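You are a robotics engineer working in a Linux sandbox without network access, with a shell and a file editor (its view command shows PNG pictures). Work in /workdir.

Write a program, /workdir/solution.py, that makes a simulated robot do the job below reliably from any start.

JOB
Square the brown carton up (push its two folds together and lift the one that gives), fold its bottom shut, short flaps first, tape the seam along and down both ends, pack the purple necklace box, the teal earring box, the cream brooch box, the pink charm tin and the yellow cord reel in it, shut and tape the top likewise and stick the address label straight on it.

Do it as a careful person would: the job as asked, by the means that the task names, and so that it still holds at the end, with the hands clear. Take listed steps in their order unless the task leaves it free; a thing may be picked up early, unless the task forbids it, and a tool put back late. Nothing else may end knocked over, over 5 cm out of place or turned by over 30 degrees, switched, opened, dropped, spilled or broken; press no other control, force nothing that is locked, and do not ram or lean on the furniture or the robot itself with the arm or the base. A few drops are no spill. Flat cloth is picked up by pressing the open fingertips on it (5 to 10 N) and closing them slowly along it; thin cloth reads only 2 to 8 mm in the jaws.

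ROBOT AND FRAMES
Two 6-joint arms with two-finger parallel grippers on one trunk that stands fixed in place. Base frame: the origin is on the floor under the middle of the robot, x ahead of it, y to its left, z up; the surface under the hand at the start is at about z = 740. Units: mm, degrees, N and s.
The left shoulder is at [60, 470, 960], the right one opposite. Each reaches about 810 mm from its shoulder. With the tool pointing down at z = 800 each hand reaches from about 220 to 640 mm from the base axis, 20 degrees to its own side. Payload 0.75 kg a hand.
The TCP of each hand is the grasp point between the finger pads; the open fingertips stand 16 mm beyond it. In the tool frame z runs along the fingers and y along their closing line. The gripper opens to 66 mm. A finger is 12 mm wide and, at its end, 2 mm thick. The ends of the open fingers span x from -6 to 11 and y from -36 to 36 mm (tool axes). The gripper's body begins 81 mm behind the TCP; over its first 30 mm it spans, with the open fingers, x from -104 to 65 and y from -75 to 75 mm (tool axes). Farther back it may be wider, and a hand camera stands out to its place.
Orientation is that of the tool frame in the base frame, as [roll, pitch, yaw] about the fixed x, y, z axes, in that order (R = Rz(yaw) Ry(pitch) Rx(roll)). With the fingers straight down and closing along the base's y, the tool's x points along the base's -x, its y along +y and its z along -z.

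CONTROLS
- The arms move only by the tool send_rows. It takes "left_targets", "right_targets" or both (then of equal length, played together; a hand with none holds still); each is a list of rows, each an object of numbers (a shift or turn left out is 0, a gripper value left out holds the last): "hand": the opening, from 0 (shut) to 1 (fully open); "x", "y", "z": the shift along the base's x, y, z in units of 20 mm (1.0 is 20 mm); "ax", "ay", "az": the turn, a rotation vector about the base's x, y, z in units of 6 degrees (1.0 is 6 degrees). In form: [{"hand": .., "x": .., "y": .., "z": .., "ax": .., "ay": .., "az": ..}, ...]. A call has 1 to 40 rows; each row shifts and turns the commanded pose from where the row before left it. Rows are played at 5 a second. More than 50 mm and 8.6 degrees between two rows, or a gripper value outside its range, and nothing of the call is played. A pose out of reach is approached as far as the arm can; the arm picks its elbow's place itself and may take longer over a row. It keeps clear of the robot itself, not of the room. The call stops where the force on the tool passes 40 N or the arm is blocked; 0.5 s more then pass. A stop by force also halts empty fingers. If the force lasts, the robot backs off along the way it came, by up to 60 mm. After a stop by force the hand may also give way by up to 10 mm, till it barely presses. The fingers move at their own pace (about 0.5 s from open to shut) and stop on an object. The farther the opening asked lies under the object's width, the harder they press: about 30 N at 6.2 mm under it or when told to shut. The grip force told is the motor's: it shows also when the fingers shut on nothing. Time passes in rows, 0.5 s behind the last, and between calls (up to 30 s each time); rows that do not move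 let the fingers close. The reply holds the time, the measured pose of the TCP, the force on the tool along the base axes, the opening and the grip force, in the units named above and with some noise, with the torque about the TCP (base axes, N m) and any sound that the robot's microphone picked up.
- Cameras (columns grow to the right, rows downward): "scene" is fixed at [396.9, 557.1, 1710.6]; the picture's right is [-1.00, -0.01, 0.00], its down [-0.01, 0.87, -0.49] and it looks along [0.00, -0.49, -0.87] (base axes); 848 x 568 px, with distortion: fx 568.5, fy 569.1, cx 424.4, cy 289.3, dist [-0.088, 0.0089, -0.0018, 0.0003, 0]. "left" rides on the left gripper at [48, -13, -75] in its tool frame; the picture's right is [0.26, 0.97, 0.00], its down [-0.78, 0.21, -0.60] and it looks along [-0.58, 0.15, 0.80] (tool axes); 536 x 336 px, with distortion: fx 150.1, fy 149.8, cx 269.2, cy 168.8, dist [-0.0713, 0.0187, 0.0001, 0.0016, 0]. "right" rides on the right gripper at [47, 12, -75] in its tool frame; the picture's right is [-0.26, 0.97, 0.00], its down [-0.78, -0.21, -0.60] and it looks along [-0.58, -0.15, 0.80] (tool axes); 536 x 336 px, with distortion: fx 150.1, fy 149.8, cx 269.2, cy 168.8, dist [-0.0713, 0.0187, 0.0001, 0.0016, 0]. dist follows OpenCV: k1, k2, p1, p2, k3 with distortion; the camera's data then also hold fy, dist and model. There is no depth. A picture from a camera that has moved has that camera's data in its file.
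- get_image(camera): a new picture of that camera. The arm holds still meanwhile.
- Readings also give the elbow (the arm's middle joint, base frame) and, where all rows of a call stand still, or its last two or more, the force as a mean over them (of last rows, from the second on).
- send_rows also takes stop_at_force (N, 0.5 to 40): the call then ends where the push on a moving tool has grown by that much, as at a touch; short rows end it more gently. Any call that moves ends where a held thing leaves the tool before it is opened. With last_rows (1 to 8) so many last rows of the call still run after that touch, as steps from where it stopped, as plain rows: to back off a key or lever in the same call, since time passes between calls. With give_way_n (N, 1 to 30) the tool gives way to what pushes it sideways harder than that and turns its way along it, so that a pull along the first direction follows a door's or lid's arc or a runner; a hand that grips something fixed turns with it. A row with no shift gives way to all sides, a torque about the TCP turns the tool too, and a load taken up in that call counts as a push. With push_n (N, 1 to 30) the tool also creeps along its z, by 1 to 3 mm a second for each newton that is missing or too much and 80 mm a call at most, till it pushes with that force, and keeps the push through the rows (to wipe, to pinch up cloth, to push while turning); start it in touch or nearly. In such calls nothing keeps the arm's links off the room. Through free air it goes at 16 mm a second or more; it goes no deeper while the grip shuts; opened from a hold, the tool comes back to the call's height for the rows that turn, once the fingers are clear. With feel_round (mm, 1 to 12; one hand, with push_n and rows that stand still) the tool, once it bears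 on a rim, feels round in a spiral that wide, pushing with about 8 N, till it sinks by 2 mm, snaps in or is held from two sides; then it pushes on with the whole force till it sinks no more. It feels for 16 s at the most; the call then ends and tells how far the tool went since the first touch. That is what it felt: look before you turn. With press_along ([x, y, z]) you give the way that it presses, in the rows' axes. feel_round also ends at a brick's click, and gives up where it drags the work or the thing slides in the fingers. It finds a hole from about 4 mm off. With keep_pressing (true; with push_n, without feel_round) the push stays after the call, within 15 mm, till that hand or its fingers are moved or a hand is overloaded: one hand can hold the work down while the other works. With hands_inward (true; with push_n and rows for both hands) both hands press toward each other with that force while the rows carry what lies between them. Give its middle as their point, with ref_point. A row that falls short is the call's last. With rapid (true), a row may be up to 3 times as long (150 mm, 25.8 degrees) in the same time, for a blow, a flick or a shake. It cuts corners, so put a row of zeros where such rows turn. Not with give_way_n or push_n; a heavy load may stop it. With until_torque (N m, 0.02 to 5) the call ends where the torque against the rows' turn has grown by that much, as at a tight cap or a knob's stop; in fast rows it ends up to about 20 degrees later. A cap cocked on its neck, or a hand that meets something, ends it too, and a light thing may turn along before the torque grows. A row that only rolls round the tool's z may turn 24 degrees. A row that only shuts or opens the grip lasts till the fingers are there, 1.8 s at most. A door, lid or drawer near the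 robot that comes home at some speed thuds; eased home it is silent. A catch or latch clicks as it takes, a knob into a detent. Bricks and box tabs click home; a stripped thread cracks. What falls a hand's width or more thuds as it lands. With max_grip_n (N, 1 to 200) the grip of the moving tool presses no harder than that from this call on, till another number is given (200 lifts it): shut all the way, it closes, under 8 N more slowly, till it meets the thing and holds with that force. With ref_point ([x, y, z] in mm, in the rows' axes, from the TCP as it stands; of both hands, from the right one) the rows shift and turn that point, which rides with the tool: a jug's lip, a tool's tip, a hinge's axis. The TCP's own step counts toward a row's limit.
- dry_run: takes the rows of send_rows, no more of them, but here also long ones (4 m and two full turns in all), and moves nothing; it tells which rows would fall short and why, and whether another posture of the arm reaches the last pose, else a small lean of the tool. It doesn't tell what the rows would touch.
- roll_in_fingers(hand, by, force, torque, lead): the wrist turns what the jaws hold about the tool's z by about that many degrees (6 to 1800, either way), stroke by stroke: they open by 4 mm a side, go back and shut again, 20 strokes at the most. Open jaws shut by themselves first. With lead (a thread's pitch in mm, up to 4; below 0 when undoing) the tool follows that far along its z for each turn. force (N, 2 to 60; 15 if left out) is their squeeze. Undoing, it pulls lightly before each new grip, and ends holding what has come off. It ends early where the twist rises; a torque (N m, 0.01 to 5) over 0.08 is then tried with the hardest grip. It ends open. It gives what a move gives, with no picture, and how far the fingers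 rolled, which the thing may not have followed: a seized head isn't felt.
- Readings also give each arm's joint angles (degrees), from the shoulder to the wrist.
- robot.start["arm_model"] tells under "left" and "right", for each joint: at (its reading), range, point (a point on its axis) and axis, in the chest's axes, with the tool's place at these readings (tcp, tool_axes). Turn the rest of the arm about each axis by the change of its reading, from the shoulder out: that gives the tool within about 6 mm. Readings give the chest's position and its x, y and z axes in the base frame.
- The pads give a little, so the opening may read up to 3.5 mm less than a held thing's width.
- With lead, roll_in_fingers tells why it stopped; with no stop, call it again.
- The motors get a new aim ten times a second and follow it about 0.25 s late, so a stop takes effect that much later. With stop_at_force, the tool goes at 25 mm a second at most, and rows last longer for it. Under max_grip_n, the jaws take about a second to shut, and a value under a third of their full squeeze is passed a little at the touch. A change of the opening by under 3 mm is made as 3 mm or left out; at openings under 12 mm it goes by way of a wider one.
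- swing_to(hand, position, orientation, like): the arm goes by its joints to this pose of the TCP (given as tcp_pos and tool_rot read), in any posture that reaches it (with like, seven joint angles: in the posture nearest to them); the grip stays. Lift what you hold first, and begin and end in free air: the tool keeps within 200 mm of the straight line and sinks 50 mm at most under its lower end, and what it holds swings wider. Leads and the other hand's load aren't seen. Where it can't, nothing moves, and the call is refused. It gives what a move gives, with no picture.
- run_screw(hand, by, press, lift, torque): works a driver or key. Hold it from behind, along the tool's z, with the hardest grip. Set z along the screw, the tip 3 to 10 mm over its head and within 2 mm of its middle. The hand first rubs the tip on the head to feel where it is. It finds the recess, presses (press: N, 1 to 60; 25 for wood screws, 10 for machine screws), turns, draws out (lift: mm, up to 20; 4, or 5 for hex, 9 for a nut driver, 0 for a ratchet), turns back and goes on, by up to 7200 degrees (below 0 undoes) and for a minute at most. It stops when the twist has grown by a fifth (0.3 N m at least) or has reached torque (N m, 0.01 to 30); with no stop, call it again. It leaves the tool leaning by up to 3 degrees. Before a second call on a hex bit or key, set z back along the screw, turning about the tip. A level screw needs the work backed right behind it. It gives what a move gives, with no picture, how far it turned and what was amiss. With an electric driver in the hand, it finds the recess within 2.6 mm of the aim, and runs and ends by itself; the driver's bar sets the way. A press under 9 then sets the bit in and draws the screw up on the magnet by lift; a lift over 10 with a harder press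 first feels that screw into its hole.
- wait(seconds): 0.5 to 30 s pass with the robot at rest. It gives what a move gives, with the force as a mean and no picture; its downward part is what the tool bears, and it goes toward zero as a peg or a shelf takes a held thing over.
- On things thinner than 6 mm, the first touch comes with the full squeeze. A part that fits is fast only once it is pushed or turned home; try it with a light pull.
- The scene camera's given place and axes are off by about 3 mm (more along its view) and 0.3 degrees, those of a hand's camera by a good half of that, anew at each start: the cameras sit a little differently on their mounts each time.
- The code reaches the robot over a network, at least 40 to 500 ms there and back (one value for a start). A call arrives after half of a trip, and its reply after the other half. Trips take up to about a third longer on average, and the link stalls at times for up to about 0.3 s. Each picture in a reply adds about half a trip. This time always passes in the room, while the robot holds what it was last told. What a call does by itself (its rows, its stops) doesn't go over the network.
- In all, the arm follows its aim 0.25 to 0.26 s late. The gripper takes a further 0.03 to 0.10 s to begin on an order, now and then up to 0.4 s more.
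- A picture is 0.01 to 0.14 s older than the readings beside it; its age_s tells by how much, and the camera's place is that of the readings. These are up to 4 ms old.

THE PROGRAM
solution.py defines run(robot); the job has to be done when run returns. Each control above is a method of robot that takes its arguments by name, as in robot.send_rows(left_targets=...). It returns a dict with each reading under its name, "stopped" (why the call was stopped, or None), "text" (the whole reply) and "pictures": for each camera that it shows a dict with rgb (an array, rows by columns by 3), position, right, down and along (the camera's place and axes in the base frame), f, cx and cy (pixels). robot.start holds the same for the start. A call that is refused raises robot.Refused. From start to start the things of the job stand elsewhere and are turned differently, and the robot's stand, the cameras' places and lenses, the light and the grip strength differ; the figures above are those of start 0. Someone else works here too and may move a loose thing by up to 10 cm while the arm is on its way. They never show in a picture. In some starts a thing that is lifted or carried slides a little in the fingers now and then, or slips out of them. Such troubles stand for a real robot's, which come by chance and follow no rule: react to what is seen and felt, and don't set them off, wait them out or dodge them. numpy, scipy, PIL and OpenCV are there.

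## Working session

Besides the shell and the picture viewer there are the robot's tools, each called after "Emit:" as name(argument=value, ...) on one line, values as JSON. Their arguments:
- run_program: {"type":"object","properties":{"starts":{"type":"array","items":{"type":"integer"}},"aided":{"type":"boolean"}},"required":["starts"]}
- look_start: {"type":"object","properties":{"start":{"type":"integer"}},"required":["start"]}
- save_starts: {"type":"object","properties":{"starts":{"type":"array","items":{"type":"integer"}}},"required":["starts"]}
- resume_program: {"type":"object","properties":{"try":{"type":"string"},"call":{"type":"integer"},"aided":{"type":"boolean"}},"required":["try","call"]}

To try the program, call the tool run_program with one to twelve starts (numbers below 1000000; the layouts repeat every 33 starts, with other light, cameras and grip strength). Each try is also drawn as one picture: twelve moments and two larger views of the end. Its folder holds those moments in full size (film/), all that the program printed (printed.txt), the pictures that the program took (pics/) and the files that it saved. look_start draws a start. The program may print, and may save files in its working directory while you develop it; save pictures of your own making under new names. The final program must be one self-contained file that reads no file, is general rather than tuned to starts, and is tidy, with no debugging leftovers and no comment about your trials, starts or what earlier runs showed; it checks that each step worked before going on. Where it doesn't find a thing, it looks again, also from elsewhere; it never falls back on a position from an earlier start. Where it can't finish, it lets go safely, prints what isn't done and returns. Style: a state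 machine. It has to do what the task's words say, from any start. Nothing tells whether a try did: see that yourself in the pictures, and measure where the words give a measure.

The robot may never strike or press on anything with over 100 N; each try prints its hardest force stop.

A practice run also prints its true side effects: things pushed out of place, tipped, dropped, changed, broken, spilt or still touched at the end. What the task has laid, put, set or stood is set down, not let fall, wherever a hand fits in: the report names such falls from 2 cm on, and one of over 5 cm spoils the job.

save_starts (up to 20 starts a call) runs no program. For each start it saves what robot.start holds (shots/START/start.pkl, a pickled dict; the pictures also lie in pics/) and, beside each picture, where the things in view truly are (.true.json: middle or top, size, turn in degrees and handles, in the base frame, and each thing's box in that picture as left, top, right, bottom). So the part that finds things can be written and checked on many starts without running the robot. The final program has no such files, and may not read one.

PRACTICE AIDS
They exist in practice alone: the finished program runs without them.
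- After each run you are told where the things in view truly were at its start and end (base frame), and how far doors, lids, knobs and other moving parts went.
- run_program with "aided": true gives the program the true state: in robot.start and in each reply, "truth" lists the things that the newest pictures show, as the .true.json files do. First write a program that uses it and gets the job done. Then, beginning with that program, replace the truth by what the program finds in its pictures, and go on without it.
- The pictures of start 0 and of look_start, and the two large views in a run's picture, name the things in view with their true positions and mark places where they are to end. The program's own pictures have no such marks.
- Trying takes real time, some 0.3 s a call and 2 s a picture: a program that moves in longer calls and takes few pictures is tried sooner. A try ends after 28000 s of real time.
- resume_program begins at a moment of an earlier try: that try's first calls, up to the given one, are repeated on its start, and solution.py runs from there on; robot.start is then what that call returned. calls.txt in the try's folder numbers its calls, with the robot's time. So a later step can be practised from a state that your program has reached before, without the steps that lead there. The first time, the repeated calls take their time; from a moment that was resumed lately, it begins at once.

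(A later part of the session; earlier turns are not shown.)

View /workdir/v/m.png

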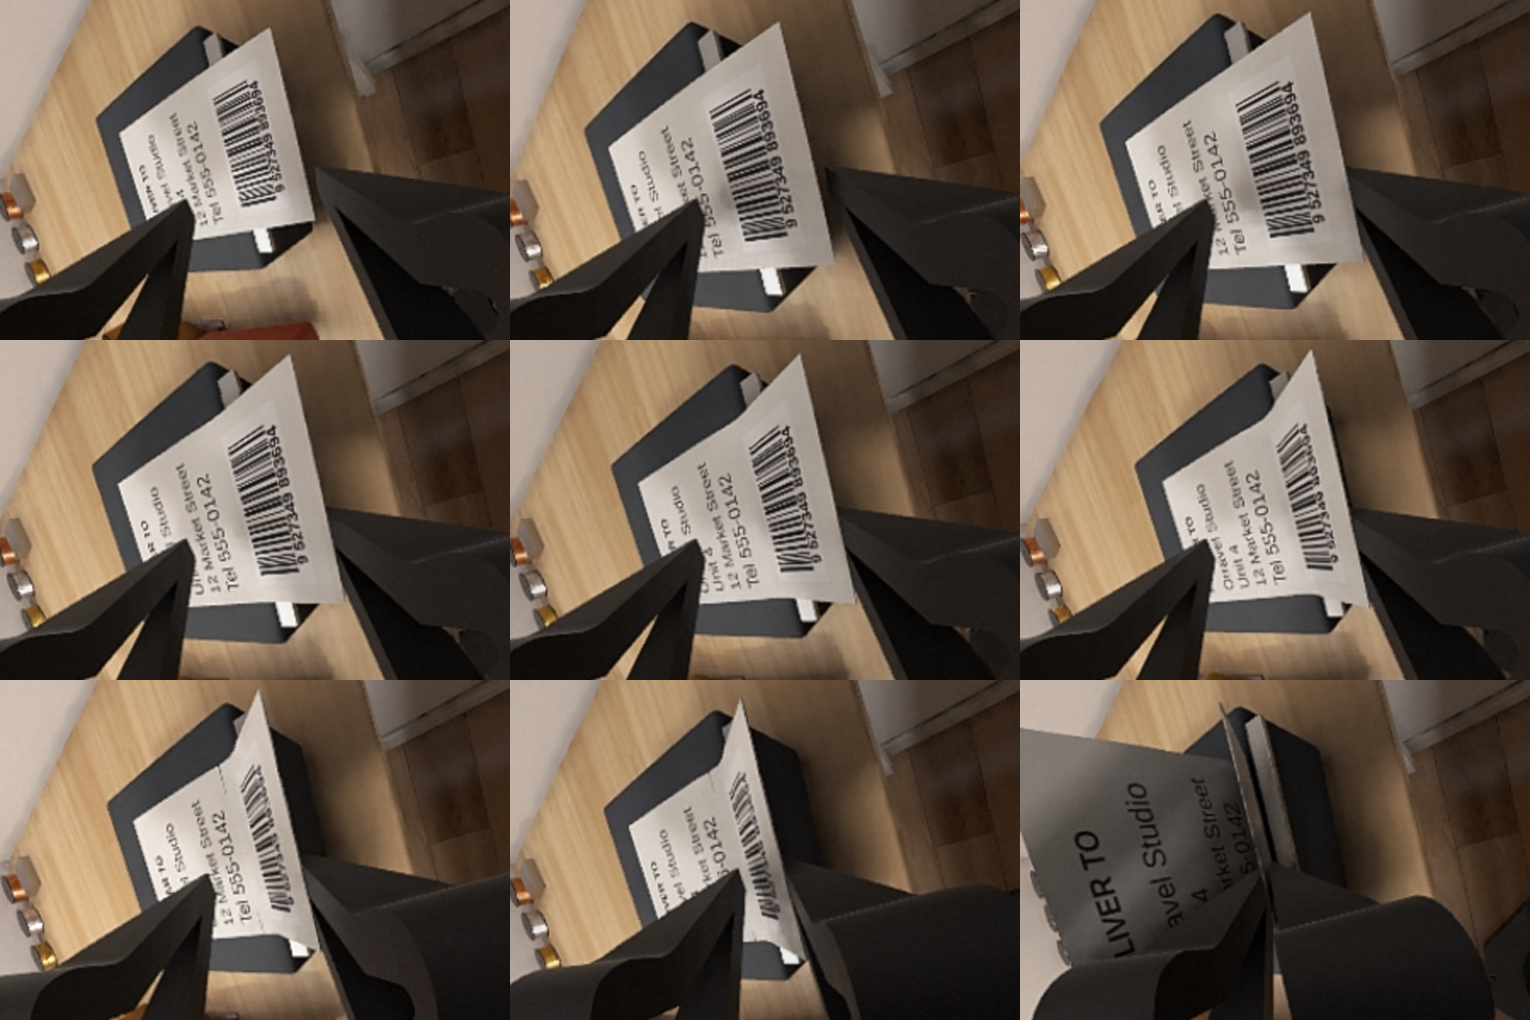

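```bash
cd /workdir; ls; wc -l src/*.py
```

```text
exp
layouts
mont.py
old
pics
runs
shots
solution.py
src
start0
states
v
   239 src/arms.py
   173 src/bodies.py
    34 src/camtools.py
   176 src/dev.py
   104 src/dev0.py
   102 src/edges.py
   281 src/eyes.py
   174 src/geom.py
   907 src/job.py
    61 src/mock.py
   192 src/room.py
   167 src/sight.py
    62 src/vision0.py
   153 src/ways.py
  2825 total
```

```bash
cd /workdir; cat src/job.py | head -420
```

```text
from eyes import *

# ---------------------------------------------------------------- the job

PARK = {side: watching(side, (370, 0, 830), 380) for side in SIDE}
GAZES = (((330, 260, 1000), 50, -60, -120), ((240, 260, 1000), 30, 0, 60), ((300, 380, 1040), 38, 0, 0), ((420, 400, 950), 0, 0, 180),
         ((500, 280, 920), 45, -60, -120), ((300, 90, 1040), 32, 0, 0), ((510, 110, 910), 30, -90, 60), ((250, -30, 910), 50, 0, 0),
         ((250, 110, 910), 30, 90, 60), ((300, 60, 1000), 10, 0, 150))
WORK, SEAM = vec(368, -60), -34.0
FOLDING, PACKING = vec(350, -15), vec(360, 20)
SHUT = 84.0                      # short flaps that stand at less would jam the long ones
FLOOR = TABLE + 8
SLOTS = dict(zip(GOODS, ((28, 0, 0), (-29, 32, 0), (-29, -32, 0), (0, 28, 32), (0, -28, 30))))       # along, across, up
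SLACK = 20.0                     # how much wider than the folds the fingertips come down
OPENING = ((15, 14, 23, 0), (25, 9, 23, 0), (35, 5, 26, 1), (45, 2, 30, 2), (60, 0, 37, 4), (80, 0, 44, 7),
           (100, 0, 47, 9))                                                                             # corner, squeeze, lean, lift
LANDING = ((112, None, 48, 48), (124, None, 48, 48), (136, None, 48, 48), (124, 36, 48, 48), (114, 28, 45, 46),
           (106, 20, 41, 44), (100, 12, 37, 42), (96, 6, 35, 42), (92, 2.5, 35, 42))                   # corner, roll, leans
GUN_GRIP = place((-4, 0, 16), (-38, -17, -26), aim(leaning(-X, 40), x=X))
RIM = LENGTH / 2 + CARD + ROLLER_RADIUS          # from the carton's middle to the roller's on an end wall
FAR_SLANT, NEAR_SLANT = 205.0, 124.0
UNKNOWN = [block((235, 700), (-700, 540), (TABLE, 835)), block((0, 400), (-330, 250), (-100, 0), pose((665, 0, TABLE), rot(Y, -50)))]
MOST_TRIES = 6
DABS = (47, 28, 9, -9, -28, -47)
TAPE_TRIES = ((0, 0), (0, 4), (14, 2), (-14, 2))         # how far off the seam, and how much harder


class Job:
    """The state machine. Each state does one step and names the next; check looks at the carton and finds what it needs."""

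    def __init__(self, hands, eyes):
        self.hands, self.eyes, self.room, self.arm = hands, eyes, hands.room, hands.arm
        self.things = self.room.things
        self.state, self.stage = "survey", None
        self.tries, self.chosen = collections.Counter(), collections.Counter()
        self.guesses = []                # how else the carton may lie, if the last step went wrong
        self.taped, self.doubted, self.packed = [], [], []
        self.homes = {}                  # where things were taken from
        self.aside = 0.0                 # how far off the seam the gun is led
        self.packing = PACKING
        self.stowing = self.pinched = self.label_place = None
        self.labelled = False

    def step(self):
        self.stage = self.state, len(self.taped), len(self.packed)
        self.tries[self.stage] += 1
        most = MOST_TRIES * (6 if self.state in ("check", "recover", "make_room") else 1)
        try:
            self.state = "give_up" if self.tries[self.stage] > most else getattr(self, self.state)()
        except (Trouble, np.linalg.LinAlgError) as trouble:
            print(f"{self.state}: {trouble}")
            self.state = {"give_up": "finish", "finish": None, "survey": "survey"}.get(self.state, "recover")

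    def check(self):
        """Looks at the carton and names the step that it needs next."""
        views = self.watch()
        carton = self.carton
        if not carton.stands():
            return "stand_upright" if self.taped else "stand_up" if carton.corner > 55 else "make_room"
        end = upper(carton)
        if self.packed and carton.flaps[TOP, "left"] < 20: self.note("in", [round(self.eyes.coloured(views, n, self.things[n].T), 2) for n in self.packed[-1:]])
        if end in self.taped and end not in self.doubted and self.label_place is None and not self.eyes.tape_on(views, carton):
            self.taped.remove(end)
            self.doubted.append(end)
        if end in self.taped:
            if end == BOTTOM:
                return "flip"
            if self.label_place is not None:
                self.label_place = self.eyes.label_on(views, self.label_place)
            return "fetch_label" if self.label_place is None else "finish" if self.labelled else "smooth_label"
        short, long = (sorted(carton.flaps[end, wall] for wall in pair) for pair in (SHORT, LONG))
        off, askew = gap(carton.T, self.station())
        if long[1] >= 25:
            return "fold_long" if long[0] < 25 else "line_up" if off > 15 or askew > 3 else "fetch_gun"
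        if (off > 25 or askew > 8) and self.tries["drag", len(self.taped), len(self.packed)] < 3 and (end == BOTTOM or short[0] < 25):
            return "drag"
        if end == TOP and len(self.packed) < len(GOODS):
            return "spread" if long[1] > -45 else "take_goods"
        return "fold_short" if short[0] < SHUT else "fold_long"

    def station(self):
        """The pose at which the standing carton is best worked on, as its flaps stand."""
        carton, end = self.carton, upper(self.carton)
        short, long = ([carton.flaps[end, wall] for wall in pair] for pair in (SHORT, LONG))
        if max(long) >= 25 or end == BOTTOM and min(short) >= SHUT:
            place, seam = WORK, SEAM
        else:
            place, seam = (self.packing, SEAM) if end == TOP else (FOLDING, 90)
        return pose((*place, carton.T[2, 3]), rot(Z, wrap(seam - heading(carton.T[:3, 0]), 180)) @ carton.T[:3, :3])

    def recover(self):
        """Stops pressing, lets go of the carton, draws both hands back and goes on with what they still hold."""
        hands = self.hands
        for side, arm in self.arm.items():
            if arm.load and arm.jaws < 12:
                arm.load, arm.weight = None, 0.0
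            if not arm.load and arm.squeeze > 5 and not (side == "right" and self.pinched):
                hands.grip(**{side: min(arm.jaws + 25, OPEN)}, max_grip_n=200)
        hands.move(push={side: 0 * Z for side in SIDE}, least=3)
        for side, arm in self.arm.items():
            for _ in range(2):
                ways = [shifted(arm.goal, way * 35) for way in (unit(Z - arm.goal[:3, 2] + 1e-6), Z, -arm.goal[:3, 2], Y * SIDE[side])]
                way, room = best(ways, lambda T: self.rate({side: [T]}), 5)
                if room > -100:
                    hands.move(**{side: way}, step=8)
        self.see()
        if self.arm["left"].load:
            return "stow_goods" if self.stowing and self.tries[self.stage] % 3 and gap(self.carton.T, self.station())[0] < 30 else "shift_goods"
        return "return_gun" if self.arm["right"].load else "lay_label" if self.pinched else "check"

    def give_up(self):
        """Puts back what the hands hold."""
        if self.arm["right"].load:
            self.return_gun()
        if self.arm["left"].load:
            self.set_down(self.homes[self.arm["left"].load.name])
        return "finish"

    def finish(self):
        """Says what is not done, and leaves the hands open and clear."""
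        undone = ["taping the bottom"] * (BOTTOM not in self.taped) + [f"packing the {name}" for name in GOODS if name not in self.packed]
        undone += ["taping the top"] * (TOP not in self.taped) + ["sticking the label on"] * (not self.labelled)
        print("Not done: " + ", ".join(undone) + "." if undone else "The carton is packed, taped and labelled.")
        self.hands.travel(**PARK, jaws={side: OPEN for side in SIDE if not self.arm[side].load})
        return None

    @property
    def carton(self):
        return self.things["carton"]

    def expect(self, T=None, corner=None, **flaps):
        """Notes what has become of the carton."""
        self.guesses += [self.carton] * (T is not None)
        self.things["carton"] = carton = self.carton.copy(T, corner)
        carton.flaps.update({(upper(carton), wall): angle for wall, angle in flaps.items()})

    def goals(self, *sides):
        return {side: self.arm[side].goal for side in sides or SIDE}

    def rate(self, ways, but=(), opening=None):
        return self.room.rate(ways, but, opening)

    def choose(self, choices, rate, enough):
        """The first choice that leaves enough room, or else most; one that this step has tried before counts for less."""
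        k, room = best(range(len(choices)), lambda k: min(rate(choices[k]), enough) - 5 * self.chosen[self.stage, k], enough)
        self.note("chose", k, room)
        self.chosen[self.stage, k] += 1
        return choices[k]

    def see(self):
        """Looks at the carton from where the hands are. Gives the pictures if they show it."""
        views = self.eyes.look("scene", *SIDE)
        carton = self.eyes.carton(views, [self.carton] + self.guesses, upper(self.carton) not in self.taped)
        if carton:
            self.things["carton"] = carton
        return carton and views

    def watch(self):
        """Both hands stand back and look at the carton, from elsewhere if they don't see it."""
        middle = self.carton.T[:3, 3] * [1, 1, 0] + Z * min(self.carton.T[2, 3] + 30, 860)
        for target in (middle, vec(400, -20, 840), vec(460, -20, 800)):
            poses = {side: watching(side, target) for side in SIDE}
            if self.rate(together([poses])) > 0:
                self.hands.travel(**poses, jaws={side: 0 for side in SIDE})
                if views := self.see():
                    self.guesses = []
                    return views
        if not self.taped and self.eyes.find("carton", self.eyes.look("scene", *SIDE)):
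            raise Trouble("the carton lies flat in another place")
        raise Trouble("the carton is not to be seen")

    def approach(self, poses, opening):
        self.hands.travel(**poses, jaws={side: opening for side in poses})
        self.still_standing()

    def still_standing(self):
        """Makes sure, just before the hands close in, that the carton is where it was seen."""
        carton = self.eyes.carton(self.eyes.look("scene", *SIDE), [self.carton], False) or self.carton
        off, askew = gap(carton.T, self.carton.T)
        if off > 12 or askew > 5:
            self.things["carton"] = carton
            raise Trouble("the carton has been moved")
        return carton

    def sight(self, side, name, hover):
        """Looks at a thing from close by, again if it is not where it was, and with both hands from afar if it is gone."""
        thing = self.things[name]
        for _ in range(3):
            before = thing.T
            if self.rate({side: [T := hover(thing)]}) > -10:
                self.hands.travel(**{side: T}, jaws={side: OPEN})
                if self.eyes.thing(name, "scene", side):
                    if np.linalg.norm(before[:3, 3] - thing.T[:3, 3]) < 20:
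                        return thing
                    continue
            self.hands.travel(**{side: gaze(side, *GAZES[0]), other(side): PARK[other(side)]}, jaws={side: 0})
            self.eyes.thing(name, "scene", *SIDE)
        raise Trouble(f"the {name} is not to be found")

    def still_there(self, side, thing):
        """Makes sure, just before a hand closes in, that a thing lies where it was seen."""
        before = thing.T
        seen = self.eyes.thing(thing.name, "scene", side) or self.tries[self.stage] > 2
        if not seen or np.linalg.norm(before[:3, 3] - thing.T[:3, 3]) > 7:
            raise Trouble(f"the {thing.name} has been moved")
        thing.T = before

    def still_holding(self, side):
        if self.arm[side].jaws < 12:
            raise Trouble(f"the {self.arm[side].load.name} has slipped out")

    def seize(self, width, *sides, **options):
        """Shuts the jaws, and makes sure that they hold something of a width."""
        self.hands.grip(**{side: 0 for side in sides}, **options)
        if not all(max(width - 6, 1) < self.arm[side].jaws < width + 4 for side in sides):
            raise Trouble("the jaws have missed, and read " + " and ".join(f"{self.arm[side].jaws:.0f} mm" for side in sides))

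    def overlook(self, side, thing):
        """A pose from which a hand sees a thing from close by."""
        p = thing.T[:3, 3]
        ways = [(rot(Z, turn) @ level(shoulder(side) - p), lean) for lean in (10, 25, 40) for turn in (0, 90 * SIDE[side], -90 * SIDE[side])]
        poses = [place(Z * 150, p, aim(leaning(way, lean), x=-way * sign)) for way, lean in ways for sign in (1, -1)]
        return best(poses, lambda T: self.rate({side: [T]}, (), OPEN), 15)[0]

    def survey(self):
        """Both hands look at the table from many poses, to learn where they truly are and where the things lie."""
        views, again = [], self.tries[self.stage] - 1
        self.things.clear()
        self.things["unknown"] = Thing("unknown", np.eye(4), UNKNOWN)
        for k in range(len(GAZES)):
            poses = {side: shifted(gaze(side, *GAZES[k - late]), Z * 12 * again) for side, late in zip(SIDE, (0, len(GAZES) // 2))}
            self.hands.travel(**poses, jaws={side: 0 for side in SIDE})
            views += self.eyes.look(*SIDE, *["scene"] * (k in (2, 7)))
        del self.things["unknown"]
        if missing := self.eyes.survey(views):
            raise Trouble("not found: " + ", ".join(missing))
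        return "check"

    # ------------------------------------------------------------ squaring up

    def room_at_folds(self, carton):
        """How much room the hands have to get under the folds of the lying carton."""
        poses = hooks(carton, (23, 23), SLACK, {side: p[2] - 2 for side, p in folds(carton).items()})
        return self.rate(together([lifted(poses, 60), poses]), ("table", "carton"), OPEN)

    def make_room(self):
        """Slides the flat carton to where both folds can be got at, unless they can be where it lies."""
        carton, room = self.carton, self.room_at_folds(self.carton)
        if room >= 3 or carton.corner > 12 or self.tries[self.stage] > 3 + 2 * self.tries["square", 0, 0]:
            return "square"
        middle, yaw = carton.T[:3, 3], heading(carton.T[:3, 0])
        places = [shifted(turn_about(middle, Z, turn - yaw) @ carton.T, vec(x, y, middle[2]) - middle)
                  for x in range(380, 520, 20) for y in range(-110, 50, 10) for turn in range(60, 121, 10)]
        places.sort(key=lambda T: np.dot(gap(carton.T, T), (1, 3)))

        def rate(T):
            moved = carton.copy(T)
            space = self.room.space(moved.boxes(), ("carton",))
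            return space - 100 if space < 8 else self.room_at_folds(moved)

        goal, most = best(places, rate, 9)
        self.note("room", room, most, goal[:2, 3], heading(goal[:3, 0]))
        if most < room + 3:
            return "square"
        self.slide(goal, middle * [1, 1, 0] + Z * (TABLE + 10), level(carton.T[:3, 0]) * 110, 40)
        return "check"

    def slide(self, goal, middle, apart, above):
        """Both hands press on the carton, to either side of its middle, and slide it over the table."""
        hands = self.hands
        moves = [blend(self.carton.T, goal, s) @ inv(self.carton.T) for s in np.linspace(0, 1, 6)]

        def ways(choice):
            out = {}
            for side, (lean, roll) in zip(SIDE, choice):
                way = apart * SIDE[side]
                T = fingertips(middle + way, aim(leaning(way, lean), x=-way) @ rot(Z, roll))
                out[side] = [shifted(T, Z * above)] + [M @ T for M in moves]
            return out

        stances = [(lean, roll) for lean in (7, 15, 23) for roll in (0, 90, -90)]
        left, right = ([stance for stance in stances if self.rate({side: ways((stance, stance))[side]}, ("carton", "table"), 20) > 6] or stances[-3:]
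                       for side in SIDE)
        choice, room = best([(a, b) for a in left for b in right], lambda choice: self.rate(ways(choice), ("carton", "table"), 20), 8)
        self.note(choice, room)
        poses = ways(choice)
        self.approach(ends(poses, 0), 20)
        self.expect(goal)
        hands.move(**ends(poses, 1), step=8, rest=0)
        hands.move(push={side: -Z * 14 for side in SIDE}, least=3)
        hands.move(**{side: way[2:] for side, way in poses.items()}, step=8, turn=3)
        last = ends(poses, -1)
        hands.move(**{side: shifted(T, np.clip((T - self.arm[side].at)[:3, 3], -12, 12) * [1, 1, 0]) for side, T in last.items()}, step=4)
        hands.move(**lifted(last, 12), push={side: 0 * Z for side in SIDE}, step=4, rest=0)
        hands.move(**lifted(last, above), step=12)

    def square(self):
        """Pushes the two folds together, lifts them as they give, bends the tube past square and lays it down."""
        hands, flat = self.hands, self.carton
        along = level(flat.T[:3, 0])
        inward = {side: -along * SIDE[side] for side in SIDE}

        def edges():
            return {side: apply(self.arm[side].at, EDGE) for side in SIDE}

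        def squeeze(force, down=0):
            return {side: inward[side] * force - Z * down * (side == "left") for side in SIDE}

        def hooked(tube):
            apart, wanted = (np.linalg.norm(both["left"] - both["right"]) for both in (edges(), folds(tube)))
            if apart < wanted - 18:
                raise Trouble("a hand has slipped off its fold")

        ajar = flat.corner > 8
        rise = {"left": 0.0, "right": WIDTH * sind(flat.corner) * ajar}
        start = hooks(flat, (23, 23), SLACK, {side: TABLE + rise[side] for side in SIDE})
        self.approach(lifted(start, 50), OPEN)
        hands.free(**lifted(start, 18), step=12)
        hands.touch(-Z, 20, **lifted({"left": start["left"]} if ajar else start, 8))
        table = {side: edges()["left" if ajar else side][2] for side in SIDE}
        if max(table.values()) > TABLE + 9:
            raise Trouble("a hand has come down on something")
        height = table["right"] + max(2.5, rise["right"] - 3)
        hands.move(left=shifted(self.arm["left"].at, -Z * 1.5), right=hooks(flat, (23, 23), SLACK, {side: height for side in SIDE})["right"], step=4)
        for _ in range(4):
            off = 0.6 * (height - edges()["right"][2])
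            hands.move(right=shifted(self.arm["right"].goal, inward["right"] * SLACK / 5 + Z * off), step=3, rest=2)
            self.note(edges(), [round(np.linalg.norm(arm.force)) for arm in self.arm.values()])
        hands.move(push=squeeze(5 if ajar else 12, 3), least=4)
        self.note(edges(), [round(np.linalg.norm(arm.force)) for arm in self.arm.values()])
        toward = -level(flat.T[:3, 2])
        for force in () if ajar else (16, 20, 24):
            hands.move(left=shifted(self.arm["left"].goal, toward * 3), right=shifted(self.arm["right"].goal, toward * 3 + Z * 5),
                       push=squeeze(force, 3), least=4)
        self.note("pinched", table, edges(), [round(np.linalg.norm(arm.force)) for arm in self.arm.values()])
        hooked(flat)
        self.guesses += [lying(apply(flat.T, (-LENGTH / 2 + WIDTH * cosd(flat.corner) / 2, 0, 0)), along, corner, 0) for corner in (2, 20, 40)]
        floor = np.mean(list(table.values())) - 1.5
        middle = sum(edges().values()) / 2

        def raised(corner, lift=0.0):
            tube = lying(Z * (floor + lift), along, corner, even_roll(corner))
            return tube.copy(shifted(tube.T, (middle - tube.T[:3, 3]) * [1, 1, 0]))

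        for corner, force, lean, lift in [step for step in OPENING if step[0] > flat.corner]:
            hands.move(**hooks(raised(corner, lift), (lean, lean), -5), push=squeeze(force), step=6, turn=3, rest=0)
            hooked(raised(corner))

        def landing(crease):
            tubes = [lying(vec(*crease, floor + 6 * (corner > 110)), Y, corner, roll or even_roll(corner)) for corner, roll, *_ in LANDING]
            return tubes, [hooks(tube, step[2:], -5) for tube, step in zip(tubes, LANDING)]

        def rate(crease):
            tubes, poses = landing(crease)
            away = {side: shifted(T, Y * SIDE[side] * 20) for side, T in poses[-1].items()}
            return min(self.room.space(tubes[-1].boxes(), ("carton",)) - 10, self.rate(together(poses[2::3] + [away]), ("table", "carton"), OPEN))

        crease, _ = best([(x, y) for y in range(-140, -250, -15) for x in (470, 490, 450)], rate, 10)
        tubes, poses = landing(crease)
        here, there = raised(100, 9), lying(vec(*crease, floor + 9), Y, 100, even_roll(100))
        carry = [hooks(here.copy(blend(here.T, there.T, s)), (47, 47), -5) for s in np.linspace(0, 1, 6)]
        self.guesses += [lying(vec(*crease, TABLE + CARD), Y, corner, 0) for corner in (20, 45, 65, 120)]
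        self.things["carton"] = lying(vec(*crease, TABLE + CARD), Y, 85, 0)
        hands.move(**together(carry + poses[:3]), step=6, turn=3, rest=15)
        hands.move(**together(poses[3:]), step=6, turn=3)
        hands.move(left=shifted(self.arm["left"].goal, Y * 20), step=4)
        hands.move(left=shifted(self.arm["left"].goal, Z * 80), right=shifted(self.arm["right"].goal, -Y * 45), step=6)
        return "check"

    def upend(self, end, among, goals, staggers):
        """Takes the lying carton by two flaps at the end that faces the robot, and stands it with that end up."""
        hands, carton = self.hands, self.carton
        walls = {side: carton.facing(Y * SIDE[side], among) for side in SIDE}
        up = max((sign * axis for axis in np.eye(3)[:2] for sign in (1, -1)), key=lambda axis: carton.T[2, :3] @ axis)

        def grips(carton, pitch, stagger, depth=18):
            way = carton.T[:3, :3] @ up
            flaps = {side: carton.flap(end, wall, 0) for side, wall in walls.items()}
            return {side: pose(apply(F, Z * (FLAP - depth)) + way * stagger * SIDE[side], aim(-F[:3, 2] * cosd(pitch) - way * sind(pitch), x=-way))
                    for side, F in flaps.items()}

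        def plan(goal, pitch, stagger):
            path = tumble(carton.copy(corner=90), goal)
            grip, R = grips(carton, pitch, stagger), aim(-Z, x=-goal[:3, :3] @ up)
            leave = [{side: pose(T[:3, 3], R) for side, T in grips(path[-1], 0, stagger, depth).items()} for depth in (10, -30)]
            return [{side: backed(T, 45) for side, T in grip.items()}, grip], [grips(step, pitch, stagger) for step in path], leave

        def rate(choice):
            space = self.room.space(carton.copy(choice[0]).boxes(), ("carton",))
            return space - 100 if space < 10 else self.rate(together(sum(plan(*choice), [])), ("carton",), 40)

        choice = self.choose([(goal, pitch, stagger) for goal in goals for stagger in staggers for pitch in (30, 26, 34, 22)], rate, 12)
        (near, grip), way, leave = plan(*choice)
        self.approach(near, 40)
        hands.free(**grip, step=10)
        self.seize(CARD, *SIDE)
        self.expect(choice[0], 90)
        hands.move(**together(way[:-1]), step=12, turn=4, rest=0)
        hands.move(**way[-1], step=4)
        hands.grip(left=30, right=30)
        hands.move(**together(leave), step=10, turn=5)

    def stand_up(self):
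        self.upend(BOTTOM, SHORT, [standing(FOLDING, 90, BOTTOM)], [0])
        return "check"

    # ------------------------------------------------------------ folding

    def fold(self, choices, singly, jointly, force, but):
        """Bends two facing flaps in: one by one, with the other hand bracing the carton, and then both on together."""
        hands, carton = self.hands, self.carton
        end = upper(carton)

        def at(choice, angle, out=0.0, up=0.0):
            poses = {}
            for side, (wall, leans, aside, x) in choice.items():
                outward = carton.wall(wall)[:3, 1]
                R = aim(rot(outward, aside) @ leaning(outward, np.interp(angle, *leans)), x=x)
                radius = np.interp(angle, (0, 25, 45, 90, 165), (44, 46, 52, 48, 40))
                T = on_flap(carton, wall, angle, radius, R) if angle >= 0 else shifted(on_flap(carton, wall, angle, FLAP, R), -Z * (FLAP - radius))
```

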